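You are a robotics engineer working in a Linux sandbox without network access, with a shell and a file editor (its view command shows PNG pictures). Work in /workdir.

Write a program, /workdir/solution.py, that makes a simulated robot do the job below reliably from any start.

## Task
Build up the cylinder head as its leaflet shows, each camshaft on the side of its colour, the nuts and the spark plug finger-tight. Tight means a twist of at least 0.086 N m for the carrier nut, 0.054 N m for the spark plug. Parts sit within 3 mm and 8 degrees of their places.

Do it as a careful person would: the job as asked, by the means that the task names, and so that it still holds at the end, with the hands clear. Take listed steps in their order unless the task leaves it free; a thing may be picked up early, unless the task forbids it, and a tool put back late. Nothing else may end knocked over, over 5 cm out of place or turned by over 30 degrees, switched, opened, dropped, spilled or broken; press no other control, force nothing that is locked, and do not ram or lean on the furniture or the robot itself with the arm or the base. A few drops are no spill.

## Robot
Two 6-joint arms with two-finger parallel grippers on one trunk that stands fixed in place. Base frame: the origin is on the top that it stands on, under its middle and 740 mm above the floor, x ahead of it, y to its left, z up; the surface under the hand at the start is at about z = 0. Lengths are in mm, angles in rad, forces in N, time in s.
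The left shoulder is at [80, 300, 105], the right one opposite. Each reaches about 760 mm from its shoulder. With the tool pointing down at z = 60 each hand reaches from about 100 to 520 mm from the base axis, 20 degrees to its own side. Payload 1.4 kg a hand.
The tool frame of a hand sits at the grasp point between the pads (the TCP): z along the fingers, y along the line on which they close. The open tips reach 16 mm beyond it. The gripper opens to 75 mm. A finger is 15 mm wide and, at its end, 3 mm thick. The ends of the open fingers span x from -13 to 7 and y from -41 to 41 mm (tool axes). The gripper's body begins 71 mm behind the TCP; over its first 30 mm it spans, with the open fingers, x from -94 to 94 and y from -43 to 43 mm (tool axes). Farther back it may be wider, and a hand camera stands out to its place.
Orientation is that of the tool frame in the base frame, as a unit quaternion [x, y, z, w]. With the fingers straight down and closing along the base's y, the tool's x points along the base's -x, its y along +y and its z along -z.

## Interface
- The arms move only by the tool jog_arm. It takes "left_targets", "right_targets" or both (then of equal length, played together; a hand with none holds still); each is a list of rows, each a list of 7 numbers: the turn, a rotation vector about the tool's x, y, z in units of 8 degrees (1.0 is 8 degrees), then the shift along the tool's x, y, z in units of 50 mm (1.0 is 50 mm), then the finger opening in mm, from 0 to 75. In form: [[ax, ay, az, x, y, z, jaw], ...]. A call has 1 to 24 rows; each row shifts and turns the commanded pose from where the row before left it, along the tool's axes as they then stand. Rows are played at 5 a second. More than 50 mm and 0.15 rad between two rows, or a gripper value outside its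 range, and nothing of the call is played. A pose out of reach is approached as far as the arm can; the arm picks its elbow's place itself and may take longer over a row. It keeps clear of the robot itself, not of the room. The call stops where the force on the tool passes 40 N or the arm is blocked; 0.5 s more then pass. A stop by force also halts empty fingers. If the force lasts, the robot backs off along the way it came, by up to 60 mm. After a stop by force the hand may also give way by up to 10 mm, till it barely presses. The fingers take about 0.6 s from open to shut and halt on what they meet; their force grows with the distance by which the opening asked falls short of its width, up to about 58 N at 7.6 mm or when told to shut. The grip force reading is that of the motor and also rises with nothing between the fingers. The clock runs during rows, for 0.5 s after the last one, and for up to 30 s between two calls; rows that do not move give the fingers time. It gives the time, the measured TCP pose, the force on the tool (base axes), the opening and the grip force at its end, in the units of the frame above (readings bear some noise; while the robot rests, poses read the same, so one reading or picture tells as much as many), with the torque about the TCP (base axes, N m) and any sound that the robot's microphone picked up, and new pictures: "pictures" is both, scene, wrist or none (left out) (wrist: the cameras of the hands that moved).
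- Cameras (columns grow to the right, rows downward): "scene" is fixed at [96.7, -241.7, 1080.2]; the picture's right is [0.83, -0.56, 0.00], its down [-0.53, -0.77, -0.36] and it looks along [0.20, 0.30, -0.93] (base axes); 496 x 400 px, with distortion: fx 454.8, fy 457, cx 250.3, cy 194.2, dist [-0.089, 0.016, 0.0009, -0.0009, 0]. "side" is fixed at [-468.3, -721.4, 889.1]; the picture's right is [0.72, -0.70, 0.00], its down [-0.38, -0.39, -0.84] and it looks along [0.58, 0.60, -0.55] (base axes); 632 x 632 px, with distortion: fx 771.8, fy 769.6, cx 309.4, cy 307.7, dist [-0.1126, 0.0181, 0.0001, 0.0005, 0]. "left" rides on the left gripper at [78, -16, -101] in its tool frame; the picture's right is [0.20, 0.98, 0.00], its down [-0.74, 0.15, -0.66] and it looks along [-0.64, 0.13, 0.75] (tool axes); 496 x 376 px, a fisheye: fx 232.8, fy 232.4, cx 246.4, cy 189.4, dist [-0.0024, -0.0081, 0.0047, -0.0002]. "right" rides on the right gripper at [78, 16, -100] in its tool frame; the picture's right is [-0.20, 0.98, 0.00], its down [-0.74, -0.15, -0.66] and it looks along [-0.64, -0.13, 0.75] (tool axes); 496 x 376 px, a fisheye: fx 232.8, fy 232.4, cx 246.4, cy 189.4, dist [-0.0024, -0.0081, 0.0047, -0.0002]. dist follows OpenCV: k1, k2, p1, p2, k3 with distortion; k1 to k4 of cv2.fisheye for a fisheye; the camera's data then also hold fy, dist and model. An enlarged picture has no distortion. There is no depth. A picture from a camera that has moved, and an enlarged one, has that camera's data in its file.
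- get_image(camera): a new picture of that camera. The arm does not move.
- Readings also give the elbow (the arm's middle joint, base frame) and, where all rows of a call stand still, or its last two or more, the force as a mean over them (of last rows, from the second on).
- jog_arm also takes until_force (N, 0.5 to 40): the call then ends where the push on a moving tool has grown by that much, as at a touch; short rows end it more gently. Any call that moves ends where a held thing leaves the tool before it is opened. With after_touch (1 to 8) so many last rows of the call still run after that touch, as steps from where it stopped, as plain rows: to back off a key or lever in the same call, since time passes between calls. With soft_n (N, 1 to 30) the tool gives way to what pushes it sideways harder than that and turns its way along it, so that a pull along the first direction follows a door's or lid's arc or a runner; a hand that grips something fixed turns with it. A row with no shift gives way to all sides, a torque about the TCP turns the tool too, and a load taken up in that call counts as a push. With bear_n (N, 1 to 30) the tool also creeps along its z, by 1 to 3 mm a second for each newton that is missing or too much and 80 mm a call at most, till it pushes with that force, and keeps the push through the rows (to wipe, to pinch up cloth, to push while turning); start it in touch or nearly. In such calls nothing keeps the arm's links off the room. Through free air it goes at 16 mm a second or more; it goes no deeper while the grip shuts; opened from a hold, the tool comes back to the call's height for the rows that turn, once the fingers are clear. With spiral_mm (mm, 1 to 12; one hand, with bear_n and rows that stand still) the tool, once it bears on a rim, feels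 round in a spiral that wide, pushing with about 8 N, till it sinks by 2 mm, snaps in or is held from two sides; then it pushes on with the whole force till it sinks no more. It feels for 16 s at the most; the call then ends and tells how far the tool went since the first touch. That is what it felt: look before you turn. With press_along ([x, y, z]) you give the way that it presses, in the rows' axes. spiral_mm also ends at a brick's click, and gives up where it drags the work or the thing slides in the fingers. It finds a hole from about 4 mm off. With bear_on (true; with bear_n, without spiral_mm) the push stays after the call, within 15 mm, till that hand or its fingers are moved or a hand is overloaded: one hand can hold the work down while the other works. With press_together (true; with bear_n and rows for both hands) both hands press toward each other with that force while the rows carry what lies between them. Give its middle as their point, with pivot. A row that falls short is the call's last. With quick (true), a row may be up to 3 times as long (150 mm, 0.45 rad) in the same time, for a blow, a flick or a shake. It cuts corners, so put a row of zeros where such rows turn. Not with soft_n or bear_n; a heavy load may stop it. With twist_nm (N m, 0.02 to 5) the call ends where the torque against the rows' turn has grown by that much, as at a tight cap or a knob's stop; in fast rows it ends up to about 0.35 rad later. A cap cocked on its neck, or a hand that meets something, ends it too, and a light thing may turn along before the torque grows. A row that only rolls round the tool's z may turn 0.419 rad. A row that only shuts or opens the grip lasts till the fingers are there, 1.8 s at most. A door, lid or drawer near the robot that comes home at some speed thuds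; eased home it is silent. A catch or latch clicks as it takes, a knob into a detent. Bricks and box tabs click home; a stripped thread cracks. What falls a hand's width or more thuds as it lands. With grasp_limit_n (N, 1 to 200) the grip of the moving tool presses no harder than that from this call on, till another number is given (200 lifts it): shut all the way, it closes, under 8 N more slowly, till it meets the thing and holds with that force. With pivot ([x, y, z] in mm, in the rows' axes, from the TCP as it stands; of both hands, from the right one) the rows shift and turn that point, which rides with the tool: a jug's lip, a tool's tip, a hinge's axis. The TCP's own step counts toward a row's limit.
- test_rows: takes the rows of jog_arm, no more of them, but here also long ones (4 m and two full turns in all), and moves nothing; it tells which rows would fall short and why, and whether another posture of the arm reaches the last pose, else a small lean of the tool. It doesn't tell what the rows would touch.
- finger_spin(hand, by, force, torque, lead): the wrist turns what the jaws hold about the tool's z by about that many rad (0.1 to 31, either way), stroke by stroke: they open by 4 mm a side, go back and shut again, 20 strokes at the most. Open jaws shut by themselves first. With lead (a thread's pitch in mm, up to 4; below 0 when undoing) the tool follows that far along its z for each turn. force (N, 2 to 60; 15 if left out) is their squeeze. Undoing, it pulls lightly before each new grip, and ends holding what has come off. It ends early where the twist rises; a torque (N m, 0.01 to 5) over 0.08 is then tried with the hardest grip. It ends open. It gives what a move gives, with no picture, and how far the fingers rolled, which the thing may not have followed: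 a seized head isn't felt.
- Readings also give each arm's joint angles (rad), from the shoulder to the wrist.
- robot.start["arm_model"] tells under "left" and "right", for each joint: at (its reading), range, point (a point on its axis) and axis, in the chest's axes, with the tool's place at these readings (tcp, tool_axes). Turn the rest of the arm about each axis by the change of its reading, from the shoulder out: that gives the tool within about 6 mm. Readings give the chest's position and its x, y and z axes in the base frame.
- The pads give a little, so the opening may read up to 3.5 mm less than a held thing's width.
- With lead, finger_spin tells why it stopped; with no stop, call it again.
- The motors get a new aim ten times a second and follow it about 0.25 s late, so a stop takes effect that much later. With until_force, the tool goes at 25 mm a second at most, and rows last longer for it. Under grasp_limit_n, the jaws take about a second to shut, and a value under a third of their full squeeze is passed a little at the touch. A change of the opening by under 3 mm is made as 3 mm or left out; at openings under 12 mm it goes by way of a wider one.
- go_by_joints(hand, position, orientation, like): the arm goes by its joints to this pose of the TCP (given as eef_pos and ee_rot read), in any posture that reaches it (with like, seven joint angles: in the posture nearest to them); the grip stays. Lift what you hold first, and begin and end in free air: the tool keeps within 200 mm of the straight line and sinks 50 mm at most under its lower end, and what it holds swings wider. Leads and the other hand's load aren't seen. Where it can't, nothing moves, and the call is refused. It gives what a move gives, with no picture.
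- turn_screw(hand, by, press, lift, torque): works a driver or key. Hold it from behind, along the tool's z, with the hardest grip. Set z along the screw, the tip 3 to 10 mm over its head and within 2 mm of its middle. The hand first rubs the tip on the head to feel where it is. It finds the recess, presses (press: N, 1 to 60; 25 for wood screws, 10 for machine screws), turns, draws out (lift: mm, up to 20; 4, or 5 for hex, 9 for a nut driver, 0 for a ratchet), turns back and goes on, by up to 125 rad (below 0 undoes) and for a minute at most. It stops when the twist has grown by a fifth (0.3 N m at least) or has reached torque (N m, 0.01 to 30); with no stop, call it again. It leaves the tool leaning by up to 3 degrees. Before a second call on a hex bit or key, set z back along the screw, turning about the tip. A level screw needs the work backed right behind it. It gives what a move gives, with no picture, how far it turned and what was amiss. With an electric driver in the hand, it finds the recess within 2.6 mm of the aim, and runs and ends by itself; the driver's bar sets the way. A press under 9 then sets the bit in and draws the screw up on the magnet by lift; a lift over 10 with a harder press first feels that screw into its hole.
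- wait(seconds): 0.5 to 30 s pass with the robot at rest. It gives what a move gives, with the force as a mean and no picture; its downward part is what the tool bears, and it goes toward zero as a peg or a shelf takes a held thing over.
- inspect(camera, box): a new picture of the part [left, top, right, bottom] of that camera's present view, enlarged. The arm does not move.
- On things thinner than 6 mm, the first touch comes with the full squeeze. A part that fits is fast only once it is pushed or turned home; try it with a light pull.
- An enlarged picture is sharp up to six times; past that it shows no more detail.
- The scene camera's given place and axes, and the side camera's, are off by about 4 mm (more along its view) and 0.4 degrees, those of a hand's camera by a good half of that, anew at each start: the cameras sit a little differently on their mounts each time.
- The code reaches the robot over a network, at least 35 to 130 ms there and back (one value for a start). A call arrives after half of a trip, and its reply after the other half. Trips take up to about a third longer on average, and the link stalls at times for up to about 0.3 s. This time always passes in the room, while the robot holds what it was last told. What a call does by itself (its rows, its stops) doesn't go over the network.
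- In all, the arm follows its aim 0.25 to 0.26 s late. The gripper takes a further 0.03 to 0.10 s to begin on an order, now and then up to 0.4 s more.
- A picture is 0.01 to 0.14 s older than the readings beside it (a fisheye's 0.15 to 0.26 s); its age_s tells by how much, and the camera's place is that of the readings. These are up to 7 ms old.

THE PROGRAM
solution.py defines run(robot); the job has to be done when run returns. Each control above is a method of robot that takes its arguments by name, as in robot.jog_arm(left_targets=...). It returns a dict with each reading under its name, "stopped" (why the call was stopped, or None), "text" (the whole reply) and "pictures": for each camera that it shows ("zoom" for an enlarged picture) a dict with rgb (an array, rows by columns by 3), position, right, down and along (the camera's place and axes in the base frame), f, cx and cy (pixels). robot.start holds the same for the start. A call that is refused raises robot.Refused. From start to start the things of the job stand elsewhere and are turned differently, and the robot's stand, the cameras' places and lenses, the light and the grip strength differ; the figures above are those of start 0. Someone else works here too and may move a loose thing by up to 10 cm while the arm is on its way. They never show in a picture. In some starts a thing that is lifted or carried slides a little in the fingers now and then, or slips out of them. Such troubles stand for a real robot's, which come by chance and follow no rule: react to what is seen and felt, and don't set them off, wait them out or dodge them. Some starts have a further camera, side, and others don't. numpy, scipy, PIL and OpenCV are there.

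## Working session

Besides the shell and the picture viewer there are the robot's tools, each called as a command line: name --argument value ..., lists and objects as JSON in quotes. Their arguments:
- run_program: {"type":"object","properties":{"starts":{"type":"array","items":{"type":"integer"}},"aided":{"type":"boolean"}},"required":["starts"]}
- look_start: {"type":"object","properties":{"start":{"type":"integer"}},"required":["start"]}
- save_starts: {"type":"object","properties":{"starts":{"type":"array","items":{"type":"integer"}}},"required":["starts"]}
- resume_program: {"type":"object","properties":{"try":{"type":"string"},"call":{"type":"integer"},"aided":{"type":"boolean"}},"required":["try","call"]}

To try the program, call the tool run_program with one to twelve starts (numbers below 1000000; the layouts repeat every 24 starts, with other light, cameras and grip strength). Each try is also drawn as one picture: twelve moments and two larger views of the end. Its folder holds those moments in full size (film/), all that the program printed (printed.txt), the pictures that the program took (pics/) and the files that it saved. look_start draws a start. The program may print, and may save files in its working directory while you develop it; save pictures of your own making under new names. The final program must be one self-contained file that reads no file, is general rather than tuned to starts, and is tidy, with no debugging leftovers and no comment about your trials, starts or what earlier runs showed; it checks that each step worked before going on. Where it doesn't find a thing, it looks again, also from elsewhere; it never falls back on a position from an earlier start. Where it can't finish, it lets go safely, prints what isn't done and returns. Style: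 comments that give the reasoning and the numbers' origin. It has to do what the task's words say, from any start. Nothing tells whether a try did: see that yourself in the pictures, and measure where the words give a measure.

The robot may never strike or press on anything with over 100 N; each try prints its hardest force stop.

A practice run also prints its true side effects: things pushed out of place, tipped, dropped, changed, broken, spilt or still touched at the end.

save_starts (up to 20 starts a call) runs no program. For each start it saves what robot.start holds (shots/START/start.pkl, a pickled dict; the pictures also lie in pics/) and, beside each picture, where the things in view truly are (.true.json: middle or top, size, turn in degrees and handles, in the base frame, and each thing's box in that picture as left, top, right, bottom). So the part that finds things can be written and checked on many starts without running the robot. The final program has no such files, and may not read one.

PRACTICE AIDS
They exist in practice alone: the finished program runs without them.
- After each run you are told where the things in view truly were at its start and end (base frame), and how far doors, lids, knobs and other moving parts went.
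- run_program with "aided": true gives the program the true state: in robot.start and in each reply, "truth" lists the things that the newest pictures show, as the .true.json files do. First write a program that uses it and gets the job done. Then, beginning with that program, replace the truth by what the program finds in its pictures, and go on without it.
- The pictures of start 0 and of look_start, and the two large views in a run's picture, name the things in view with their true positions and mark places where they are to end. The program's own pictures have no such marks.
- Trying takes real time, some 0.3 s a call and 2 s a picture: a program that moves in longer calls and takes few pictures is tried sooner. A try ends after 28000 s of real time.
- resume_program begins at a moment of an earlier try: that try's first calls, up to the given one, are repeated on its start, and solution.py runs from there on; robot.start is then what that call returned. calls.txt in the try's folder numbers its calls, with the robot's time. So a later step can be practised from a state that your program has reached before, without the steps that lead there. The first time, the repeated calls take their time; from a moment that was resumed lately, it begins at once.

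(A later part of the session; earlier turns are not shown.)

run_program --starts '[3,4,6,10,12,13,18,19,22,23]' --aided true

```text
start 3: the program ran to its end; ended at 307 s after 173 calls; force stops 0; side effects: none; picture: runs/036_start3/film.png
truly, at the start (base frame, mm): blue inlet camshaft middle [503.0, 256.0, 34.0], turned -93.0 degrees; red exhaust camshaft middle [420.0, 260.0, 34.0], turned -93.0 degrees; bucket tappet middle [203.0, 308.0, 11.0], turned -31.0 degrees; bucket tappet middle [163.0, 31.0, 11.0], turned -132.0 degrees; bucket tappet middle [124.0, 155.0, 11.0], turned 88.0 degrees; bucket tappet middle [245.0, 180.0, 11.0], turned 91.0 degrees; dowel pin middle [354.0, -58.0, 12.0], turned -30.0 degrees; cam carrier middle [241.0, 29.0, 9.0], turned 25.0 degrees; dowel pin middle [379.0, -183.0, 12.0], turned 134.0 degrees; cam carrier middle [352.0, -124.0, 9.0], turned 72.0 degrees; carrier nut middle [218.0, -120.0, 6.0], turned 82.0 degrees; carrier nut middle [409.0, -41.0, 6.0], turned 83.0 degrees; carrier nut middle [117.0, -109.0, 6.0], turned 81.0 degrees; carrier nut middle [248.0, -170.0, 6.0], turned 20.0 degrees; spark plug middle [477.0, -133.0, 48.0], turned -110.0 degrees; large golden gear middle [377.0, -285.0, 19.0], turned -90.0 degrees
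truly, at the end (base frame, mm): blue inlet camshaft middle [402.0, 89.0, 98.0], turned -90.0 degrees; red exhaust camshaft middle [326.0, 88.0, 98.0], turned -90.0 degrees; bucket tappet middle [203.0, 308.0, 11.0], turned -31.0 degrees; bucket tappet middle [163.0, 31.0, 11.0], turned -132.0 degrees; bucket tappet middle [124.0, 155.0, 11.0], turned 88.0 degrees; bucket tappet middle [245.0, 180.0, 11.0], turned 91.0 degrees; dowel pin middle [354.0, -58.0, 12.0], turned -30.0 degrees; cam carrier middle [241.0, 29.0, 9.0], turned 25.0 degrees; dowel pin middle [379.0, -183.0, 12.0], turned 134.0 degrees; cam carrier middle [352.0, -124.0, 9.0], turned 72.0 degrees; carrier nut middle [218.0, -120.0, 6.0], turned 82.0 degrees; carrier nut middle [409.0, -41.0, 6.0], turned 83.0 degrees; carrier nut middle [117.0, -109.0, 6.0], turned 81.0 degrees; carrier nut middle [248.0, -170.0, 6.0], turned 20.0 degrees; spark plug middle [477.0, -133.0, 48.0], turned -110.0 degrees
END ok 2 calls 173 real 494 cpu 91

start 4: the program ran to its end; ended at 562 s after 323 calls; force stops 0; side effects: none; picture: runs/036_start4/film.png
truly, at the start (base frame, mm): blue inlet camshaft middle [510.0, 280.0, 34.0], turned -90.0 degrees; red exhaust camshaft middle [189.0, 2.0, 18.0], turned -176.0 degrees; bucket tappet middle [239.0, 286.0, 11.0], turned -106.0 degrees; bucket tappet middle [122.0, 140.0, 11.0], turned -95.0 degrees; bucket tappet middle [241.0, 195.0, 11.0], turned 108.0 degrees; bucket tappet middle [162.0, 277.0, 11.0], turned -129.0 degrees; dowel pin middle [372.0, -184.0, 12.0], turned 7.0 degrees; cam carrier middle [291.0, -101.0, 9.0], turned -125.0 degrees; dowel pin middle [520.0, 157.0, 12.0], turned -54.0 degrees; cam carrier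 middle [500.0, 18.0, 9.0], turned -18.0 degrees; carrier nut middle [537.0, -213.0, 6.0], turned 51.0 degrees; carrier nut middle [532.0, -126.0, 6.0], turned 19.0 degrees; carrier nut middle [345.0, 194.0, 6.0], turned -3.0 degrees; carrier nut middle [188.0, -115.0, 6.0], turned 138.0 degrees; spark plug middle [459.0, -168.0, 48.0], turned -94.0 degrees; large golden gear middle [377.0, -285.0, 19.0], turned -90.0 degrees
truly, at the end (base frame, mm): blue inlet camshaft middle [402.0, 89.0, 98.0], turned -90.0 degrees; red exhaust camshaft middle [328.0, 89.0, 98.0], turned -90.0 degrees; bucket tappet middle [239.0, 286.0, 11.0], turned -106.0 degrees; bucket tappet middle [122.0, 140.0, 11.0], turned -95.0 degrees; bucket tappet middle [241.0, 195.0, 11.0], turned 108.0 degrees; bucket tappet middle [162.0, 277.0, 11.0], turned -129.0 degrees; dowel pin middle [372.0, -184.0, 12.0], turned 7.0 degrees; cam carrier middle [291.0, -101.0, 9.0], turned -125.0 degrees; dowel pin middle [520.0, 157.0, 12.0], turned -54.0 degrees; cam carrier middle [500.0, 18.0, 9.0], turned -18.0 degrees; carrier nut middle [537.0, -213.0, 6.0], turned 51.0 degrees; carrier nut middle [532.0, -126.0, 6.0], turned 19.0 degrees; carrier nut middle [345.0, 194.0, 6.0], turned -3.0 degrees; carrier nut middle [188.0, -115.0, 6.0], turned 138.0 degrees; spark plug middle [459.0, -168.0, 48.0], turned -94.0 degrees
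END ok 2 calls 323 real 684 cpu 156

start 6: the program ran to its end; ended at 555 s after 273 calls; force stops 0; side effects: ch exhaust is still touched; picture: runs/036_start6/film.png
truly, at the start (base frame, mm): blue inlet camshaft middle [433.0, 279.0, 34.0], turned -91.0 degrees; red exhaust camshaft middle [235.0, 288.0, 18.0], turned 104.0 degrees; bucket tappet middle [502.0, 213.0, 11.0], turned 17.0 degrees; bucket tappet middle [499.0, 155.0, 11.0], turned 86.0 degrees; bucket tappet middle [289.0, 336.0, 11.0], turned -21.0 degrees; bucket tappet middle [287.0, 237.0, 11.0], turned 110.0 degrees; dowel pin middle [252.0, -210.0, 12.0], turned 133.0 degrees; cam carrier middle [192.0, 114.0, 9.0], turned -121.0 degrees; dowel pin middle [342.0, -134.0, 12.0], turned -127.0 degrees; cam carrier middle [279.0, -94.0, 9.0], turned 11.0 degrees; carrier nut middle [347.0, -41.0, 6.0], turned 18.0 degrees; carrier nut middle [136.0, -95.0, 6.0], turned 103.0 degrees; carrier nut middle [495.0, 45.0, 6.0], turned 97.0 degrees; carrier nut middle [453.0, -64.0, 6.0], turned -127.0 degrees; spark plug middle [513.0, -126.0, 48.0], turned -87.0 degrees; large golden gear middle [377.0, -285.0, 19.0], turned -90.0 degrees
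truly, at the end (base frame, mm): blue inlet camshaft middle [404.0, 88.0, 98.0], turned -90.0 degrees; red exhaust camshaft middle [435.0, 263.0, 51.0], turned 89.0 degrees; bucket tappet middle [502.0, 213.0, 11.0], turned 17.0 degrees; bucket tappet middle [499.0, 155.0, 11.0], turned 86.0 degrees; bucket tappet middle [289.0, 336.0, 11.0], turned -21.0 degrees; bucket tappet middle [287.0, 237.0, 11.0], turned 110.0 degrees; cam carrier middle [192.0, 114.0, 9.0], turned -121.0 degrees; dowel pin middle [342.0, -134.0, 12.0], turned -127.0 degrees; cam carrier middle [279.0, -94.0, 9.0], turned 11.0 degrees; carrier nut middle [347.0, -41.0, 6.0], turned 18.0 degrees; carrier nut middle [136.0, -95.0, 6.0], turned 103.0 degrees; carrier nut middle [495.0, 45.0, 6.0], turned 97.0 degrees; carrier nut middle [453.0, -64.0, 6.0], turned -127.0 degrees; spark plug middle [513.0, -126.0, 48.0], turned -87.0 degrees; camshaft rest middle [395.0, 272.0, 16.0], turned -91.0 degrees; cylinder head leaflet middle [663.0, 37.0, 133.0], turned -91.0 degrees
END FAIL the camshaft could not be fitted 1 calls 273 real 665 cpu 157

start 10: the program ran to its end; ended at 316 s after 160 calls; force stops 0; side effects: none; picture: runs/036_start10/film.png
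truly, at the start (base frame, mm): blue inlet camshaft middle [466.0, 593.0, 34.0], turned -83.0 degrees; red exhaust camshaft middle [238.0, 290.0, 18.0], turned 94.0 degrees; bucket tappet middle [287.0, 535.0, 11.0], turned -47.0 degrees; bucket tappet middle [264.0, 592.0, 11.0], turned -84.0 degrees; bucket tappet middle [218.0, 656.0, 11.0], turned -81.0 degrees; bucket tappet middle [201.0, 451.0, 11.0], turned 170.0 degrees; dowel pin middle [381.0, 155.0, 12.0], turned 125.0 degrees; cam carrier middle [114.0, 456.0, 9.0], turned 34.0 degrees; dowel pin middle [416.0, 127.0, 12.0], turned 113.0 degrees; cam carrier middle [172.0, 169.0, 9.0], turned -7.0 degrees; carrier nut middle [514.0, 382.0, 6.0], turned -135.0 degrees; carrier nut middle [488.0, 459.0, 6.0], turned -153.0 degrees; carrier nut middle [294.0, 163.0, 6.0], turned -38.0 degrees; carrier nut middle [442.0, 180.0, 6.0], turned -39.0 degrees; spark plug middle [490.0, 202.0, 48.0], turned -91.0 degrees; gearbox mainshaft middle [365.0, -200.0, 104.0], turned -90.0 degrees
truly, at the end (base frame, mm): blue inlet camshaft middle [402.0, 389.0, 98.0], turned -90.0 degrees; red exhaust camshaft middle [326.0, 388.0, 98.0], turned -90.0 degrees; bucket tappet middle [287.0, 535.0, 11.0], turned -47.0 degrees; bucket tappet middle [264.0, 592.0, 11.0], turned -84.0 degrees; bucket tappet middle [218.0, 656.0, 11.0], turned -81.0 degrees; bucket tappet middle [201.0, 451.0, 11.0], turned 170.0 degrees; dowel pin middle [381.0, 155.0, 12.0], turned 125.0 degrees; cam carrier middle [114.0, 456.0, 9.0], turned 34.0 degrees; dowel pin middle [416.0, 127.0, 12.0], turned 113.0 degrees; cam carrier middle [172.0, 169.0, 9.0], turned -7.0 degrees; carrier nut middle [514.0, 382.0, 6.0], turned -135.0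 degrees; carrier nut middle [488.0, 459.0, 6.0], turned -153.0 degrees; carrier nut middle [294.0, 163.0, 6.0], turned -38.0 degrees; carrier nut middle [442.0, 180.0, 6.0], turned -39.0 degrees; spark plug middle [490.0, 202.0, 48.0], turned -91.0 degrees
END ok 2 calls 160 real 526 cpu 107

start 12: the program ran to its end; ended at 372 s after 206 calls; force stops 0; side effects: none; picture: runs/036_start12/film.png
truly, at the start (base frame, mm): blue inlet camshaft middle [483.0, 610.0, 34.0], turned -91.0 degrees; red exhaust camshaft middle [399.0, 611.0, 34.0], turned -91.0 degrees; bucket tappet middle [125.0, 532.0, 11.0], turned 146.0 degrees; bucket tappet middle [502.0, 411.0, 11.0], turned 85.0 degrees; bucket tappet middle [83.0, 592.0, 11.0], turned -175.0 degrees; bucket tappet middle [132.0, 329.0, 11.0], turned -2.0 degrees; dowel pin middle [270.0, 177.0, 12.0], turned 102.0 degrees; cam carrier middle [345.0, 244.0, 9.0], turned -80.0 degrees; dowel pin middle [486.0, 308.0, 12.0], turned -15.0 degrees; cam carrier middle [211.0, 435.0, 9.0], turned -178.0 degrees; carrier nut middle [230.0, 295.0, 6.0], turned 154.0 degrees; carrier nut middle [453.0, 229.0, 6.0], turned 103.0 degrees; carrier nut middle [206.0, 245.0, 6.0], turned 41.0 degrees; carrier nut middle [521.0, 306.0, 6.0], turned -176.0 degrees; spark plug middle [429.0, 108.0, 48.0], turned -95.0 degrees; gearbox mainshaft middle [365.0, -200.0, 104.0], turned -90.0 degrees
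truly, at the end (base frame, mm): blue inlet camshaft middle [402.0, 388.0, 98.0], turned -90.0 degrees; red exhaust camshaft middle [326.0, 389.0, 98.0], turned -90.0 degrees; bucket tappet middle [125.0, 532.0, 11.0], turned 146.0 degrees; bucket tappet middle [502.0, 411.0, 11.0], turned 85.0 degrees; bucket tappet middle [83.0, 592.0, 11.0], turned -175.0 degrees; bucket tappet middle [132.0, 329.0, 11.0], turned -2.0 degrees; dowel pin middle [270.0, 177.0, 12.0], turned 102.0 degrees; cam carrier middle [345.0, 244.0, 9.0], turned -80.0 degrees; dowel pin middle [486.0, 308.0, 12.0], turned -15.0 degrees; cam carrier middle [211.0, 435.0, 9.0], turned -178.0 degrees; carrier nut middle [230.0, 295.0, 6.0], turned 154.0 degrees; carrier nut middle [453.0, 229.0, 6.0], turned 103.0 degrees; carrier nut middle [206.0, 245.0, 6.0], turned 41.0 degrees; carrier nut middle [521.0, 306.0, 6.0], turned -176.0 degrees; spark plug middle [429.0, 108.0, 48.0], turned -95.0 degrees
END ok 2 calls 206 real 532 cpu 98

start 13: the program ran to its end; ended at 506 s after 280 calls; force stops 0; side effects: none; picture: runs/036_start13/film.png
truly, at the start (base frame, mm): blue inlet camshaft middle [464.0, 295.0, 34.0], turned -101.0 degrees; red exhaust camshaft middle [223.0, 330.0, 18.0], turned 102.0 degrees; bucket tappet middle [528.0, 168.0, 11.0], turned -43.0 degrees; bucket tappet middle [254.0, 253.0, 11.0], turned 73.0 degrees; bucket tappet middle [240.0, 157.0, 11.0], turned 52.0 degrees; bucket tappet middle [258.0, 38.0, 11.0], turned 101.0 degrees; dowel pin middle [478.0, 193.0, 12.0], turned 120.0 degrees; cam carrier middle [215.0, 17.0, 9.0], turned 2.0 degrees; dowel pin middle [377.0, 185.0, 12.0], turned 150.0 degrees; cam carrier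 middle [267.0, -124.0, 9.0], turned 118.0 degrees; carrier nut middle [520.0, 1.0, 6.0], turned 147.0 degrees; carrier nut middle [297.0, 215.0, 6.0], turned -35.0 degrees; carrier nut middle [510.0, 73.0, 6.0], turned -112.0 degrees; carrier nut middle [192.0, 219.0, 6.0], turned -53.0 degrees; spark plug middle [391.0, -181.0, 48.0], turned -97.0 degrees; large golden gear middle [377.0, -285.0, 19.0], turned -90.0 degrees
truly, at the end (base frame, mm): blue inlet camshaft middle [402.0, 89.0, 98.0], turned -90.0 degrees; red exhaust camshaft middle [326.0, 88.0, 98.0], turned -90.0 degrees; bucket tappet middle [528.0, 168.0, 11.0], turned -43.0 degrees; bucket tappet middle [254.0, 252.0, 11.0], turned 73.0 degrees; bucket tappet middle [240.0, 157.0, 11.0], turned 52.0 degrees; bucket tappet middle [258.0, 38.0, 11.0], turned 101.0 degrees; dowel pin middle [478.0, 193.0, 12.0], turned 120.0 degrees; cam carrier middle [215.0, 17.0, 9.0], turned 2.0 degrees; dowel pin middle [377.0, 185.0, 12.0], turned 150.0 degrees; cam carrier middle [267.0, -124.0, 9.0], turned 118.0 degrees; carrier nut middle [520.0, 1.0, 6.0], turned 147.0 degrees; carrier nut middle [297.0, 215.0, 6.0], turned -35.0 degrees; carrier nut middle [510.0, 73.0, 6.0], turned -112.0 degrees; carrier nut middle [192.0, 219.0, 6.0], turned -53.0 degrees; spark plug middle [391.0, -181.0, 48.0], turned -97.0 degrees
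END ok 2 calls 280 real 620 cpu 121

start 18: the program ran to its end; ended at 420 s after 218 calls; force stops 0; side effects: none; picture: runs/036_start18/film.png
truly, at the start (base frame, mm): blue inlet camshaft middle [482.0, 602.0, 34.0], turned -102.0 degrees; red exhaust camshaft middle [163.0, 531.0, 18.0], turned 144.0 degrees; bucket tappet middle [502.0, 453.0, 11.0], turned -160.0 degrees; bucket tappet middle [228.0, 287.0, 11.0], turned 170.0 degrees; bucket tappet middle [95.0, 626.0, 11.0], turned 138.0 degrees; bucket tappet middle [261.0, 576.0, 11.0], turned 112.0 degrees; dowel pin middle [476.0, 335.0, 12.0], turned 96.0 degrees; cam carrier middle [150.0, 291.0, 9.0], turned -169.0 degrees; dowel pin middle [235.0, 358.0, 12.0], turned -42.0 degrees; cam carrier middle [361.0, 169.0, 9.0], turned 75.0 degrees; carrier nut middle [339.0, 225.0, 6.0], turned -27.0 degrees; carrier nut middle [543.0, 86.0, 6.0], turned 119.0 degrees; carrier nut middle [275.0, 238.0, 6.0], turned -129.0 degrees; carrier nut middle [196.0, 130.0, 6.0], turned -102.0 degrees; spark plug middle [487.0, 206.0, 48.0], turned -103.0 degrees; pin stand middle [496.0, 243.0, 12.0], turned -103.0 degrees
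truly, at the end (base frame, mm): blue inlet camshaft middle [402.0, 387.0, 98.0], turned -90.0 degrees; red exhaust camshaft middle [327.0, 387.0, 98.0], turned -90.0 degrees; bucket tappet middle [502.0, 453.0, 11.0], turned -160.0 degrees; bucket tappet middle [228.0, 287.0, 11.0], turned 170.0 degrees; bucket tappet middle [95.0, 626.0, 11.0], turned 138.0 degrees; bucket tappet middle [261.0, 576.0, 11.0], turned 112.0 degrees; dowel pin middle [476.0, 335.0, 12.0], turned 96.0 degrees; cam carrier middle [150.0, 291.0, 9.0], turned -169.0 degrees; dowel pin middle [235.0, 358.0, 12.0], turned -42.0 degrees; cam carrier middle [361.0, 169.0, 9.0], turned 75.0 degrees; carrier nut middle [339.0, 225.0, 6.0], turned -27.0 degrees; carrier nut middle [543.0, 86.0, 6.0], turned 119.0 degrees; carrier nut middle [275.0, 238.0, 6.0], turned -129.0 degrees; carrier nut middle [196.0, 130.0, 6.0], turned -102.0 degrees; spark plug middle [487.0, 206.0, 48.0], turned -103.0 degrees
END ok 2 calls 218 real 622 cpu 135

start 19: the program ran to its end; ended at 456 s after 210 calls; force stops 0; side effects: ch inlet is still touched; picture: runs/036_start19/film.png
truly, at the start (base frame, mm): blue inlet camshaft middle [501.0, 315.0, 34.0], turned -100.0 degrees; red exhaust camshaft middle [418.0, 329.0, 34.0], turned -100.0 degrees; bucket tappet middle [296.0, 349.0, 11.0], turned 22.0 degrees; bucket tappet middle [297.0, 277.0, 11.0], turned -111.0 degrees; bucket tappet middle [143.0, 234.0, 11.0], turned 122.0 degrees; bucket tappet middle [514.0, 155.0, 11.0], turned 176.0 degrees; dowel pin middle [226.0, 218.0, 12.0], turned 6.0 degrees; cam carrier middle [241.0, 23.0, 9.0], turned 61.0 degrees; dowel pin middle [596.0, -104.0, 12.0], turned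 -17.0 degrees; cam carrier middle [316.0, -72.0, 9.0], turned -115.0 degrees; carrier nut middle [410.0, -26.0, 6.0], turned 134.0 degrees; carrier nut middle [202.0, 182.0, 6.0], turned 24.0 degrees; carrier nut middle [438.0, -122.0, 6.0], turned -73.0 degrees; carrier nut middle [485.0, 80.0, 6.0], turned 117.0 degrees; spark plug middle [511.0, -59.0, 48.0], turned -90.0 degrees; double sliding gear middle [370.0, -330.0, 29.0], turned -90.0 degrees
truly, at the end (base frame, mm): blue inlet camshaft middle [494.0, 315.0, 51.0], turned -100.0 degrees; red exhaust camshaft middle [418.0, 329.0, 34.0], turned -100.0 degrees; bucket tappet middle [296.0, 349.0, 11.0], turned 22.0 degrees; bucket tappet middle [297.0, 277.0, 11.0], turned -111.0 degrees; bucket tappet middle [143.0, 234.0, 11.0], turned 122.0 degrees; bucket tappet middle [514.0, 155.0, 11.0], turned 176.0 degrees; dowel pin middle [226.0, 218.0, 12.0], turned 6.0 degrees; cam carrier middle [241.0, 23.0, 9.0], turned 61.0 degrees; dowel pin middle [596.0, -104.0, 12.0], turned -17.0 degrees; cam carrier middle [316.0, -72.0, 9.0], turned -115.0 degrees; carrier nut middle [410.0, -26.0, 6.0], turned 134.0 degrees; carrier nut middle [202.0, 182.0, 6.0], turned 24.0 degrees; carrier nut middle [438.0, -122.0, 6.0], turned -73.0 degrees; carrier nut middle [485.0, 80.0, 6.0], turned 117.0 degrees; spark plug middle [511.0, -59.0, 48.0], turned -90.0 degrees; camshaft rest middle [458.0, 314.0, 16.0], turned -100.0 degrees
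END FAIL the camshaft could not be fitted 0 calls 210 real 678 cpu 179

start 22: the program ran to its end; ended at 338 s after 185 calls; force stops 0; side effects: none; picture: runs/036_start22/film.png
truly, at the start (base frame, mm): blue inlet camshaft middle [222.0, 107.0, 23.0], turned 2.0 degrees; red exhaust camshaft middle [428.0, 309.0, 34.0], turned -86.0 degrees; bucket tappet middle [503.0, 94.0, 11.0], turned 148.0 degrees; bucket tappet middle [246.0, 201.0, 11.0], turned 28.0 degrees; bucket tappet middle [197.0, 317.0, 11.0], turned -35.0 degrees; bucket tappet middle [139.0, 7.0, 11.0], turned 49.0 degrees; dowel pin middle [417.0, -140.0, 12.0], turned -156.0 degrees; cam carrier middle [354.0, -56.0, 9.0], turned -99.0 degrees; dowel pin middle [515.0, 15.0, 12.0], turned -34.0 degrees; cam carrier middle [279.0, -129.0, 9.0], turned 75.0 degrees; carrier nut middle [243.0, -25.0, 6.0], turned -154.0 degrees; carrier nut middle [168.0, -99.0, 6.0], turned 97.0 degrees; carrier nut middle [256.0, -187.0, 6.0], turned -99.0 degrees; carrier nut middle [130.0, 194.0, 6.0], turned 24.0 degrees; spark plug middle [483.0, -118.0, 48.0], turned -107.0 degrees; large golden gear middle [377.0, -285.0, 19.0], turned -90.0 degrees
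truly, at the end (base frame, mm): blue inlet camshaft middle [404.0, 87.0, 98.0], turned -90.0 degrees; red exhaust camshaft middle [326.0, 88.0, 98.0], turned -90.0 degrees; bucket tappet middle [503.0, 94.0, 11.0], turned 148.0 degrees; bucket tappet middle [246.0, 201.0, 11.0], turned 28.0 degrees; bucket tappet middle [197.0, 317.0, 11.0], turned -35.0 degrees; bucket tappet middle [139.0, 7.0, 11.0], turned 49.0 degrees; dowel pin middle [417.0, -140.0, 12.0], turned -156.0 degrees; cam carrier middle [354.0, -56.0, 9.0], turned -99.0 degrees; dowel pin middle [515.0, 15.0, 12.0], turned -34.0 degrees; cam carrier middle [279.0, -129.0, 9.0], turned 75.0 degrees; carrier nut middle [243.0, -25.0, 6.0], turned -154.0 degrees; carrier nut middle [168.0, -99.0, 6.0], turned 97.0 degrees; carrier nut middle [256.0, -187.0, 6.0], turned -99.0 degrees; carrier nut middle [130.0, 194.0, 6.0], turned 24.0 degrees; spark plug middle [483.0, -118.0, 48.0], turned -107.0 degrees
END ok 2 calls 185 real 515 cpu 97

start 23: the program ran to its end; ended at 383 s after 194 calls; force stops 0; side effects: none; picture: runs/036_start23/film.png
truly, at the start (base frame, mm): blue inlet camshaft middle [462.0, 292.0, 34.0], turned -92.0 degrees; red exhaust camshaft middle [221.0, 126.0, 23.0], turned 10.0 degrees; bucket tappet middle [178.0, 46.0, 11.0], turned 0.0 degrees; bucket tappet middle [394.0, -32.0, 11.0], turned 103.0 degrees; bucket tappet middle [289.0, 192.0, 11.0], turned 3.0 degrees; bucket tappet middle [201.0, 237.0, 11.0], turned -75.0 degrees; dowel pin middle [402.0, -189.0, 12.0], turned 160.0 degrees; cam carrier middle [140.0, -29.0, 9.0], turned 112.0 degrees; dowel pin middle [210.0, -133.0, 12.0], turned -146.0 degrees; cam carrier middle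 [381.0, -103.0, 9.0], turned 63.0 degrees; carrier nut middle [219.0, 34.0, 6.0], turned 45.0 degrees; carrier nut middle [274.0, -136.0, 6.0], turned 2.0 degrees; carrier nut middle [102.0, -105.0, 6.0], turned -45.0 degrees; carrier nut middle [203.0, 191.0, 6.0], turned 85.0 degrees; spark plug middle [490.0, -161.0, 48.0], turned -94.0 degrees; large golden gear middle [377.0, -285.0, 19.0], turned -90.0 degrees
truly, at the end (base frame, mm): blue inlet camshaft middle [402.0, 87.0, 98.0], turned -90.0 degrees; red exhaust camshaft middle [326.0, 87.0, 98.0], turned -90.0 degrees; bucket tappet middle [178.0, 46.0, 11.0], turned 0.0 degrees; bucket tappet middle [394.0, -32.0, 11.0], turned 103.0 degrees; bucket tappet middle [289.0, 192.0, 11.0], turned 3.0 degrees; bucket tappet middle [201.0, 237.0, 11.0], turned -75.0 degrees; dowel pin middle [402.0, -189.0, 12.0], turned 160.0 degrees; cam carrier middle [140.0, -29.0, 9.0], turned 112.0 degrees; dowel pin middle [210.0, -133.0, 12.0], turned -146.0 degrees; cam carrier middle [381.0, -103.0, 9.0], turned 63.0 degrees; carrier nut middle [219.0, 34.0, 6.0], turned 45.0 degrees; carrier nut middle [274.0, -136.0, 6.0], turned 2.0 degrees; carrier nut middle [102.0, -105.0, 6.0], turned -45.0 degrees; carrier nut middle [203.0, 191.0, 6.0], turned 85.0 degrees; spark plug middle [490.0, -161.0, 48.0], turned -94.0 degrees
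END ok 2 calls 194 real 499 cpu 89
```

```bash
cd /workdir; cat src/55_kinds.py src/65_world.py src/70_plan.py
```

```text
# ---------------------------------------------------------------------------
# The kinds of parts: how each can lie, how it can be held, how it is seated.
# ---------------------------------------------------------------------------
SPINS = [rot_z(k * 15 * DEG) for k in range(24)]
ANY_SPIN = [(0.0, T) for T in SPINS]
# Far off, the fingers have to lean outward; close to the arm's foot, inward.
PITCHES = (0.1, 0.25, 0.4, 0.55, 0.7, 0.85, -0.1, -0.3, -0.45, -0.6, -0.75)
UPSIDE_DOWN, ON_ITS_SIDE = rot_y(np.pi), rot_y(np.pi / 2)


class Grasp:
    """The tool's pose in a part's frame, the width it closes on, and how much less it is liked."""

    def __init__(self, T, width, cost=0.0):
        self.pose, self.width, self.cost = T, width, cost


def pinch(floor, pitch):
    """A pinch across y, the fingers pitched toward x, their lowest corner at the height floor."""
    return tool_down((0, 0, floor + BLADE_FRONT * abs(math.sin(pitch))), 0, pitch) @ shift(z=-TIP_Z)


def upright_grasps(floor, width):
    return [Grasp(pinch(floor, pitch), width, 3 * (pitch - 0.2) ** 2) for pitch in PITCHES]


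def camshaft_grasps():
    """Pinches of a lobe, from any side of it and with the camera toward either end."""
    grasps = []
    # The jaws meet the base circle, or one of them the nose's very end; from its flank they would squeeze it round.
    for roll in np.array([0, 12, -12, 22, -22, 32, -32, 80, -80, 90, -90, 100, -100, 148, -148, 164, -164, 180]) * DEG:
        nose = -LOBE_RISE * math.sin(roll)
        low, high = min(-LOBE_BASE, nose - LOBE_NOSE), max(LOBE_BASE, nose + LOBE_NOSE)
        floor = -7.0 if high - low < 2 * LOBE_BASE + 0.1 else min(-7.0, LOBE_RISE * math.cos(roll) - 3.5)
        for y, side, pitch in itertools.product((VALVE_Y, -VALVE_Y), SIGNS, (0.0, 0.2, 0.4)):
            T = rot_y(roll) @ shift((low + high) / 2, y) @ rot_z(side * np.pi / 2) @ pinch(floor, pitch)
            # The lobe nearer the sprocket is at the centre of mass; held by the other, the shaft tips.
            grasps.append(Grasp(T, high - low, pitch + (y < 0) * 5 + (high - low - 2 * LOBE_BASE) / 5))
    return grasps


class Kind:
    """What all parts of a kind share.

    shape and outline are a fine and a quick model; least is the share of their edges that a
    picture must bear out (shiny steel shows fewer of them); turns leave a part as it was; seatings are
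    the (cost, turn) with which it may sit in its seat; entry is how far above that seat it
    first meets the head, and drop from how far above it may be let go; thread is (how far it screws down, its pitch).
    """

    def __init__(self, name, count, shape, outline, least, middle, grasps=(), turns=(np.eye(4),), seatings=(),
                 entry=0.0, drop=1.8, thread=None):
        self.name, self.count, self.shape, self.outline, self.least = name, count, shape, outline, least
        self.middle, self.radius = np.array(middle, float), norm(shape.corners - middle).max()
        self.grasps, self.turns, self.seatings, self.entry, self.thread = grasps, turns, seatings, entry, thread
        self.drop, self.long = drop, self.radius > 50
        self.rests, self.falls = [], []

    def rest(self, turn=np.eye(4), period=0, raised=0.0, fallen=False):
        """Add a way to lie, which looks the same again after period degrees about the vertical."""
        corners = apply(turn, self.shape.corners)
        x, y, _ = apply(turn, self.middle)
        (self.falls if fallen else self.rests).append(
            (shift(-x, -y, raised - corners[:, 2].min()) @ turn, period * DEG))
        return self


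TAPPET = Kind("tappet", 4, tappet_shape(1.5), tappet_shape(2.5), 0.5, (0, 0, 11), upright_grasps(14.0, 26.0),
              SPINS, ANY_SPIN, 17.5, 6.0).rest()
PLUG = Kind("spark plug", 1, plug_shape(1.5), plug_shape(2.5), 0.42, (0, 0, 36), upright_grasps(47.0, 10.6),
            SPINS, ANY_SPIN, 10.8, thread=(6.0, 1.0)).rest(raised=11.0)
DOWEL = Kind("dowel", 2, dowel_shape(1.0), dowel_shape(1.5), 0.6, (0, 0, 12), upright_grasps(13.5, 10.0),
             SPINS, ANY_SPIN, 11.0, 4.5).rest()
CARRIER = Kind("carrier", 2, carrier_shape(2.0), carrier_shape(4.0), 0.6, (0, 0, 9), upright_grasps(4.0, 18.0),
               SPINS[::12], ANY_SPIN[::12], 31.0, 4.5).rest(period=180)
NUT = Kind("nut", 4, nut_shape(1.0), nut_shape(1.5), 0.5, (0, 0, 5.5), upright_grasps(3.2, 12.8),
           SPINS[::4], ANY_SPIN, 13.0, thread=(8.1, 1.25)).rest(period=60)
# Top-heavy on the flat floor of its saddles, a camshaft rolls a millimetre, or 6 degrees, to one side. So it
# is laid against the side that it leans to, and midway between the stops of its two collars.
CAMSHAFT_LEAN = shift(-0.3, -0.3) @ rot_y(-2.5 * DEG)
CAMSHAFT = Kind("camshaft", 2, camshaft_shape(2.0), camshaft_shape(4.0, any_roll=True), 0.32, (0, 9, 0), camshaft_grasps(),
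                seatings=[(0.0, CAMSHAFT_LEAN)], entry=8.5, drop=2.2)
CAMSHAFT.rest(rot_x(6.6 * DEG), period=360).rest(period=360, raised=8.5)
CAMSHAFT_ANY_ROLL = camshaft_shape(2.0, any_roll=True)
RACK = Kind("camshaft rest", 1, rack_shape(3.0), rack_shape(5.0), 0.55, (0, 0, 10)).rest(period=180)
RACK_SLOTS = [turn @ shift(x, 0, 34) for turn in SPINS[::12] for x in (-42, 42)]
STAND = Kind("plug stand", 1, stand_shape(2.0), stand_shape(4.0), 0.55, (0, 0, 12)).rest(period=180)
KINDS = (CAMSHAFT, RACK, CARRIER, STAND, PLUG, TAPPET, NUT, DOWEL)         # the largest first


class Part(Thing):
    def __init__(self, kind, T, support=1.0, colour=None):
        super().__init__(kind.shape, T)
        self.kind, self.support, self.colour = kind, support, colour
        self.seated = self.tight = False
        self.tries = self.misses = 0              # how often it was gone for, and did not go in

    @property
    def middle(self):
        return apply(self.pose, self.kind.middle)


class World:
    """What is known of the bench: the head, and the parts, loose or seated."""

    def __init__(self, bench, arms):
        self.bench, self.head, self.parts = bench, bench.head, []
        self.trunk = Shape(8.0)                   # the arms' feet, and the mast, which leans back
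        self.trunk.prism(np.eye(4), 56, 0, 60)
        self.trunk.prism(rot_y(-11 * DEG), 40, 0, 500)
        for arm in arms:
            self.trunk.prism(shift(*arm.base[:2]), 44, 0, 150)
        # Places where a part may lie, and how likely each is to hold one that has not been seen.
        places = grid(np.arange(-300, 321, 20), np.arange(-360, 321, 20), PLATE_TOP + 1).reshape(-1, 3)
        places = apply(self.head, places[HEAD.distance(places) > 0.5])
        self.places = places[bench.free(places, -8) & (self.trunk.distance(places) > 5) & (places[:, 0] > 20)]
        self.chances = np.ones(len(self.places))
        self.failures = []                        # poses of a tool at which a step went wrong

    def space(self, without=None):
        things = [Thing(HEAD, self.head), Thing(self.trunk, np.eye(4))] + [p for p in self.parts if p is not without]
        return Space(things, self.bench.blocks)

    def screens(self, without=None, head=True):
        fixed = self.bench.fittings + [(self.trunk, np.eye(4))] + [(HEAD, self.head)] * head
        return fixed + [(p.shape, p.pose) for p in self.parts if p is not without]

    def loose(self, kind, colour=None):
        return [p for p in self.parts if p.kind is kind and colour in (None, p.colour) and not p.seated]

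    def lacks(self, kind, colour=None):
        known = [p.colour for p in self.parts if p.kind is kind]
        return len(known) < kind.count and not (kind is CAMSHAFT and colour in known)

    def on_head(self, point):
        x, y, z = apply(inv(self.head), point)
        return max(abs(x), abs(y)) < PLATE_HALF and z > DECK_TOP

    def lose(self, part, point):
        """Strike off a part that is not where it was thought. Pushed or dropped, it has seldom gone far."""
        # The plug is only found by its stand, which may have been moved with it.
        self.parts = [p for p in self.parts if p is not part and not (part.kind is PLUG and p.kind is STAND)]
        self.chances = 0.05 + np.exp(-0.5 * (norm(self.places[:, :2] - point[:2]) / 90) ** 2)

    def fits_in(self, part):
        """Whether a part that was just seen stands clear of all that is known, and so is not one of them."""
        return all(other.shape.distance(apply(inv(other.pose), part.middle[None]))[0] > 3
                   and (other.kind is not part.kind or norm(other.middle - part.middle) > 14) for other in self.parts)

    def guesses(self, masked, kind):
        if kind is PLUG:
            # From above it is just some rings; but it can only stand in one of the stand's bosses.
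            return [stand.pose @ shift(x, 0, 11) for stand in self.loose(STAND) for x in (-38, 0, 38)]
        return likely_poses(masked[int(kind.long)], kind, kind.rests[:1])

    def survey(self, views):
        """Add the missing parts that some views show. Large things come first, for they hide small ones."""
        own = [view.screens for view in views]
        masked = {}
        for view, screens in zip(views, own):
            view.screens = screens + self.screens()
            masked[view] = [view.masked(shrink, lambda points: self.bench.free(points, -30)) for shrink in (1, 2)]
            self.chances[view.inside(view.project(self.places), 20) & view.unhidden(self.places)] *= 0.15
        for kind in filter(self.lacks, KINDS):
            found = []
            for view, screens in zip(views, own):
                view.screens = screens + self.screens()
                found += sweep(view, kind, self.guesses(masked[view], kind), self.bench)
            for part in sorted(found, key=lambda p: -p.support):
                if self.lacks(kind, part.colour) and self.fits_in(part):
                    self.parts.append(part)
                    log(" found", kind.name, part.colour or "", part.middle.round(), part.support, part.share)  # DEV
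                elif self.fits_in(part): log(" spare", kind.name, part.colour or "", part.middle.round(), part.support, part.share)  # DEV
            self.rest_camshafts()

    def rest_camshafts(self):
        """From afar a camshaft's height hardly shows; one that seems to lie in the rest's V-blocks does."""
        for part, rack, slot in itertools.product(self.loose(CAMSHAFT), self.loose(RACK), RACK_SLOTS):
            T = rack.pose @ slot
            if not part.tries and norm((T - part.pose)[:2, 3]) < 25 and T[:3, 1] @ part.pose[:3, 1] > 0.97:
                part.pose = T

    def discount(self, places):
        """Places that were tried for count for less, even if they were not seen, so that the search moves on."""
        self.chances[norm(self.places[:, None] - places).min(axis=1) < 1] *= 0.6

    def likeliest(self):
        """The places round the one where a missing part most likely lies, and their chances."""
        near = norm(self.places[:, None] - self.places) < 95
        chosen = near[np.argmax(near @ self.chances)]
        return self.places[chosen], self.chances[chosen]


# ---------------------------------------------------------------------------
# Planning: which hand takes a part, how, and where it puts it. A part that no
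# one grasp brings to its seat is set down on the way and taken afresh.
# ---------------------------------------------------------------------------
HOVER = 25.0                                      # how far the hand stays back for its first look
RELAY_COST = 7.0                                  # a plain move from table to seat costs about 4
# Strokes of the wrist on a thread, in steps of SPINS, and what each costs. A nut's flats come
# round every 60 degrees; for the first stroke alone, less will do.
STROKES = {8: 0.0, 4: 3.0}
FIRST_STROKES = {8: 0.0, 4: 1.5, 2: 4.0, 0: 8.0}


def overhead(kind, place, T):
    """How far the tool has to rise from a grasp for its tips to be well over the part."""
    return min(apply(place, kind.shape.corners)[:, 2].max() - apply(T, TIPS)[2] + 7, 34.0)


def over(arm, kind, place, T, back=0.0, spare=0.0):
    """The tool's pose just over a part that it is to take at T; drawn back, that for the first look."""
    return raised(arm, T, overhead(kind, place, T), back, spare)


class Station:
    """One way for a hand to be at a site: its grasp, the part's pose, and the jaws' opening."""

    def __init__(self, cost, site, arm, grasp, place, opening, stroke=0.0):
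        self.cost, self.site, self.arm, self.grasp = cost, site, arm, grasp
        self.place, self.opening, self.stroke = place, opening, stroke
        self.vetted = False

    def allowed(self):
        """Whether the robot lets the hand be here, and 5 mm nearer to itself; asked only close to it."""
        arm, T = self.arm, self.place @ self.grasp.pose
        away = min(T[:2, 3], T[:2, 3] - arm.base[:2], key=norm)
        if norm(away) > 260:
            return True
        gate = leant(arm, tool_down(arm.around(arm.azimuth(T[:3, 3]), 260, 120), arm.azimuth(T[:3, 3])))
        high = leant(arm, shift(z=overhead(self.site.kind, self.place, T)) @ T @ shift(z=-HOVER))
        low, nearer = (arm.joints_for(P, 0.02) for P in (T, shift(*(-5 * unit(away))) @ T))
        if any(q is None for q in (gate, high, low, nearer)):
            return False
        return arm.allowed([*np.linspace(arm.q, gate, 9)[1:], *np.linspace(gate, high, 7)[1:], low, nearer])


class Site:
    """Where a part is taken or put, as the (cost, pose) pairs that it may have there."""

    def __init__(self, world, part, places, taking, rise=20.0, strokes=None):
        self.kind, self.places, self.taking, self.rise, self.strokes = part.kind, places, taking, rise, strokes
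        self.space = world.space(part).near(places[0][1][:3, 3])
        self.screens = world.screens(part)
        self.head = apply(world.head, HEAD_MIDDLE) if world.on_head(places[0][1][:3, 3]) else None
        self.failures = [F for F in world.failures if norm((F - places[0][1])[:3, 3]) < 90]
        self.rack = None                          # what the part is laid in, if not the head
        self._stations = {}

    def rate(self, arm, grasp, place):
        """The cost and the jaws' opening for one pose of the part; the cost is infinite if it can't be."""
        T = place @ grasp.pose
        if T[2, 2] > -0.5:
            return np.inf, 0
        # The head guides a part for some way; elsewhere the hand may soon begin to lean.
        joints = [arm.joints_for(P) for P in (T, shift(z=self.rise if self.head is not None else 10) @ T)]
        if any(q is None for q in joints):
            return np.inf, 0
        poses = [T] + [over(arm, self.kind, place, T, back) for back in (0, HOVER) * self.taking]
        if any(P is None for P in poses):
            return np.inf, 0
        best = np.inf, 0
        # Reaching down over a part, the fingers want 6 mm a side; at a pinch, or to let go, 3.5 do.
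        for slack, cost in ((6.0, 0.0), (3.5, 2.0)) if self.taking and not self.strokes else ((3.5, 0.0),):
            solids = hand_solids(arm, grasp.width + 2 * slack)
            room = min(min(self.space.clearance(solids, P), lowest(solids[-3:], P) - 3) for P in poses[::2])
            if room > 0.8 and lowest(solids, T) > 1.5:
                best = min(best, (cost + 5 / room, grasp.width + 2 * slack))
            if best[0] < 2:
                break
        if best[0] == np.inf:
            return best
        spare = np.minimum(joints - JOINT_LOW, JOINT_HIGH - joints).min()
        # Far out, each joint's error counts for more.
        cost = best[0] + 0.12 / spare + 0.15 * abs(joints[0][5]) + 3 * (1 + T[2, 2]) + (arm.reach(T[:3, 3]) / 450) ** 4
        cost += 4 * angle_between(T[:3, 2], poses[-1][:3, 2])
        # What has failed is not tried in just the same way again.
        cost += sum(1.5 * math.exp(-(norm(step[3:]) / (25 * DEG)) ** 2 - (norm(step[:3]) / 20) ** 2)
                    for step in (to_step(inv(F) @ T) for F in self.failures))
        if self.head is not None:                 # the camera sees little of what is behind it
            cost += max(apply(inv(T), self.head)[0], 0) / 25
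        if self.taking:
            marks = apply(place, self.kind.shape.corners[::len(self.kind.shape.corners) // 11 + 1])
            cost += 5 * (1 - unhidden(self.screens, (poses[2] @ arm.mount)[:3, 3], marks, -1.0).mean())
        return cost, best[1]

    def stations(self, arm, grasp):
        """All ways to be here with a grasp, the best first."""
        if (arm, grasp) not in self._stations:
            rated = [self.rate(arm, grasp, place) for _, place in self.places]
            found = []
            for k, (extra, place) in enumerate(self.places):
                # On a thread the places are the SPINS, and a stroke runs clockwise through them.
                for steps, more in (self.strokes or {0: 0.0}).items():
                    cost = extra + more + np.mean([rated[k - n][0] for n in range(steps + 1)])
                    if cost < np.inf:
                        found.append(Station(cost, self, arm, grasp, place, rated[k][1], steps * 15 * DEG))
            self._stations[arm, grasp] = sorted(found, key=lambda s: s.cost)
        return self._stations[arm, grasp]

    def cost(self, arm, grasp):
        stations = self.stations(arm, grasp)
        return stations[0].cost if stations else np.inf


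def cheapest(choices):
    """The least total of some (other costs, site, arm, grasp), and that choice; rates no more than it must."""
    best = np.inf, None
    for choice in sorted(choices, key=lambda c: c[0]):
        other, site, arm, grasp = choice
        if other >= best[0]:
            break
        if other + site.cost(arm, grasp) < best[0]:
            best = other + site.cost(arm, grasp), choice
    return best


def best_station(choices):
    """The best station of some choices that the robot allows; None if there is none."""
    while (best := cheapest(choices))[1]:
        total, (_, site, arm, grasp) = best
        station = site.stations(arm, grasp)[0]
        if station.vetted or station.allowed():
            station.vetted, station.total = True, total
            return station
        site.stations(arm, grasp).pop(0)
    return None


class Plan:
    """The ways to bring a part to a seat."""

    def __init__(self, world, arms, part, seat):
        self.world, self.arms, self.part, self.kind = world, arms, part, part.kind
        self.seat = seat
        # The hand's way ends where the thread begins; a plain part falls the last 1.5 mm by itself.
        self.end = self.kind.thread[0] if self.kind.thread else 1.5
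        self.goal = Site(world, part, [(cost, seat @ shift(z=self.end) @ turn) for cost, turn in self.kind.seatings],
                         False, self.kind.entry + 6 - self.end, self.kind.thread and FIRST_STROKES)
        self._relays = {}

    @staticmethod
    def arm_cost(arm):
        """The left arm has the head before it; the right one has to be brought out, and calibrated once."""
        return 0.0 if arm.name == "left" else 1.5 if arm.calibrated else 3.0

    @cached_property
    def last_grasps(self):
        """The (cost, arm, grasp) with which the part can be put into its seat."""
        grasps = [(grasp.cost + self.arm_cost(arm) + self.goal.cost(arm, grasp), arm, grasp)
                  for arm in self.arms for grasp in self.kind.grasps]
        return [choice for choice in grasps if choice[0] < np.inf]

    def relay(self, places, extra=0.0, otherwise=np.inf, rack=None):
        """A site to set the part down at, and the cost from there on."""
        places = [(0.0, T) for T in places]
        again = Site(self.world, self.part, places, True)
        onward = cheapest([(cost, again, arm, grasp) for cost, arm, grasp in self.last_grasps])[0]
        site = Site(self.world, self.part, places, False)
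        site.rack = rack
        return RELAY_COST + extra + min(onward, otherwise), site

    @cached_property
    def rack_relays(self):
        """A camshaft does not roll away in its rest, and there the hand has room to tilt and turn it upright.

        One that is still rolled too far for the last grasp is set down there again.
        """
        space, relays = self.world.space(self.part), []
        for rack in self.world.loose(RACK) * (self.kind is CAMSHAFT):
            for slot in RACK_SLOTS:
                if space.clearance(self.kind.shape.solids, shift(z=8) @ rack.pose @ slot) > 2:
                    relays += [self.relay([rack.pose @ slot @ rot_y(k * 12 * DEG)], 0.0, 15 + 1.5 * abs(k), rack)
                               for k in range(-11, 12)]
        return relays

    def table_relays(self, first):
        """Free spots on the table that both the first arm and the left one reach well."""
        kind, world, left = self.kind, self.world, self.arms[0]
        rest = kind.rests[0][0]
        if kind is CAMSHAFT:                      # on the table it keeps the roll that it has, at best
            rest = rest @ rot_y(camshaft_roll(self.part.pose))
            rest = shift(z=-apply(rest, kind.shape.corners)[:, 2].min()) @ rest
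        space, spots, relays = world.space(self.part), [], []
        for spot in sorted(world.places[world.bench.free(world.places, 45)] * (1, 1, 0),
                           key=lambda p: (first.reach(p) - 290) ** 2 + (left.reach(p) - 290) ** 2):
            if (len(spots) < 5 and all(norm(spot - other) > 55 for other in spots) and norm(spot) > 190
                    and min(arm.reach(spot) for arm in self.arms) > 190
                    and norm(space.cloud[:, :2] - spot[:2]).min() > 42):
                spots.append(spot)
        for spot, spin in itertools.product(spots, SPINS[::2] if kind.long else SPINS[:1]):
            T = shift(*spot) @ spin @ rest
            if space.clearance(kind.shape.solids, T) > 14 and world.bench.free(apply(T, kind.shape.corners)).all():
                places = [T @ turn for turn in (kind.turns if kind.long else SPINS)]
                relays.append(self.relay(places, 25.0, 40.0 if first is not left else np.inf) if kind is CAMSHAFT
                              else self.relay(places))
        return relays

    def onward(self, arm, grasp):
        """The choices of where to set the part down on the way."""
        if arm not in self._relays:               # the plug does not stand by itself
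            self._relays[arm] = [] if self.kind is PLUG else self.rack_relays + self.table_relays(arm)
        return [(cost, site, arm, grasp) for cost, site in self._relays[arm] if cost < np.inf]

    def delivery(self, arm, grasp, direct=True):
        """Where to put the part once it is held."""
        station = best_station([(0.0, self.goal, arm, grasp)]) if direct else None
        if station is None or station.cost > RELAY_COST + 5:
            station = best_station(self.onward(arm, grasp) + [(0.0 if direct else 100.0, self.goal, arm, grasp)])
        if station is None:
            raise Trouble(f"there is nowhere to put the {self.kind.name} as it is held")
        return station

    def taking(self):
        """How to take the part from where it lies."""
        kind, part = self.kind, self.part
        rise = kind.entry + 5 if self.world.on_head(part.middle) else 20.0
        site = Site(self.world, part, [(0.0, part.pose @ turn) for turn in kind.turns], True, rise)
        takes = [(grasp.cost + self.arm_cost(arm), arm, grasp) for arm in self.arms for grasp in kind.grasps
                 if site.stations(arm, grasp)]
        choices = [(cost + self.goal.cost(arm, grasp), site, arm, grasp) for cost, arm, grasp in takes]
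        station = best_station(choices)
        if station is None or station.total > RELAY_COST + 8:
            choices += [(cost + cheapest(self.onward(arm, grasp))[0], site, arm, grasp) for cost, arm, grasp in takes]
            station = best_station(choices)
        if station is None:
            raise Trouble(f"no hand can take the {kind.name} where it lies")
        return station

    def screwing(self):
        """How to hold the part, which is on its thread, to turn it home."""
        site = Site(self.world, self.part, [(0.0, self.seat @ spin) for spin in SPINS], True, 20.0, STROKES)
        station = best_station([(grasp.cost + self.arm_cost(arm), site, arm, grasp)
                                for arm in self.arms for grasp in self.kind.grasps])
        if station is None:
            raise Trouble(f"no hand can turn the {self.kind.name}")
        return station
```

```bash
cd /workdir/w; cat cs.sh; ./cs.sh ../runs/036_start19 | cut -c1-170 | head -70
```

```text
#!/bin/bash
# cam account of a run
grep -E "${2:-fetch|grasp|held|deliver|dip|TRUE|confirm|TROUB|  z }" ../runs/$1/log.txt | sed -E 's/ +/ /g' | awk '{if($2=="z"){last=$0}else{if(last)print last;last="";print}}' | cut -c1-${W:-135}
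61 fetch camshaft [499. 325. 34.] left grasp 24 1.98 3.50
73 grasp [-0.56 -0.55 0.66] gap 27.60 53.00
75 held 0.65 0.40 27.60 [0.52 0.08 0.25 -0.05 0.17 -0.33] | T [124. 185. 45.] off [-0.8 -0.3 1.3] tilt 3/4
75 deliver seat 1.54 0.00 -2.54
77 STOPPED stopped in row 5 (left hand): the held thing left the tool; the commanded pose is now the measured one
77 TROUBLE the left arm was stopped: stopped in row 5 (left hand): the held thing left the tool; the commanded pose is now the measured
85 fetch camshaft [499. 325. 34.] left grasp 24 1.98 4.99
89 fetch camshaft [498. 324. 33.] left grasp 72 2.78 5.94
103 grasp [-0.78 0.08 -0.58] gap 27.60 52.70
105 held 0.67 0.55 27.60 [-0.18 0.06 -0.16 -0.29 0.11 -0.34] | T [130. 184. 44.] off [-0.1 0.4 0.4] tilt 34/35
105 deliver seat 3.04 0.00 -2.54
107 STOPPED stopped in row 4 (left hand): the held thing left the tool; the commanded pose is now the measured one
107 TROUBLE the left arm was stopped: stopped in row 4 (left hand): the held thing left the tool; the commanded pose is now the measure
130 fetch camshaft [501. 296. 18.] left grasp 1 4.01 7.09
133 TROUBLE the camshaft is not where it was
137 fetch camshaft [499. 325. 34.] left grasp 51 2.04 5.68
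140 fetch camshaft [498. 323. 33.] left grasp 96 3.92 35.33
149 grasp [0.26 -0.12 -0.89] gap 33.80 53.20
151 held 0.66 0.64 33.80 [-0.13 -0.01 0.07 0.2 0.06 -0.09] | T [122. 185. 42.] off [-1.5 -0.2 1.8] tilt 42/42
151 deliver [498. 316. 34.] 3.79 0.00 36.00
155 held 0.66 0.67 33.80 [0.05 0.1 -0.1 -0.23 0.09 -0.05] | T [125. 185. 56.] off [-1.6 -0.3 1.4] tilt 39/39
166 z -5.00 [1.22 -0.16 -0.87] [-1.4, 0.1, 0.1] | T [137. 186. 34.] off [-1.2 -0.7 1.4] tilt 35/36
168 fetch camshaft [500. 325. 34.] left grasp 77 4.30 19.40
181 grasp [-0.64 -0.98 -0.55] gap 27.40 53.20
183 held 0.72 0.55 27.40 [0.23 0.06 -0.06 -0.18 -0.31 0.55] | T [132. 186. 44.] off [0.1 -1.1 -0. ] tilt 37/37
183 deliver [498. 316. 34.] 2.18 0.00 12.01
187 held 0.74 0.74 27.40 [-0.04 -0.03 0.08 0.09 -0.07 -0.02] | T [122. 184. 57.] off [-0.6 -1.1 0.1] tilt 16/15
196 z -5.00 [0.25 -1.54 1.15] [-0.6, -1.6, 1.5] | T [136. 186. 34.] off [-0.5 0.2 -0.7] tilt 12/12
198 fetch camshaft [499. 326. 34.] left grasp 51 1.89 5.53
208 grasp [-0.03 -0.14 -0.71] gap 27.60 53.10
210 held 0.70 0.49 27.60 [0.48 0.06 0.31 -0.31 -0.23 -0.02] | T [129. 185. 51.] off [0.5 -0.3 2.1] tilt 13/13
```

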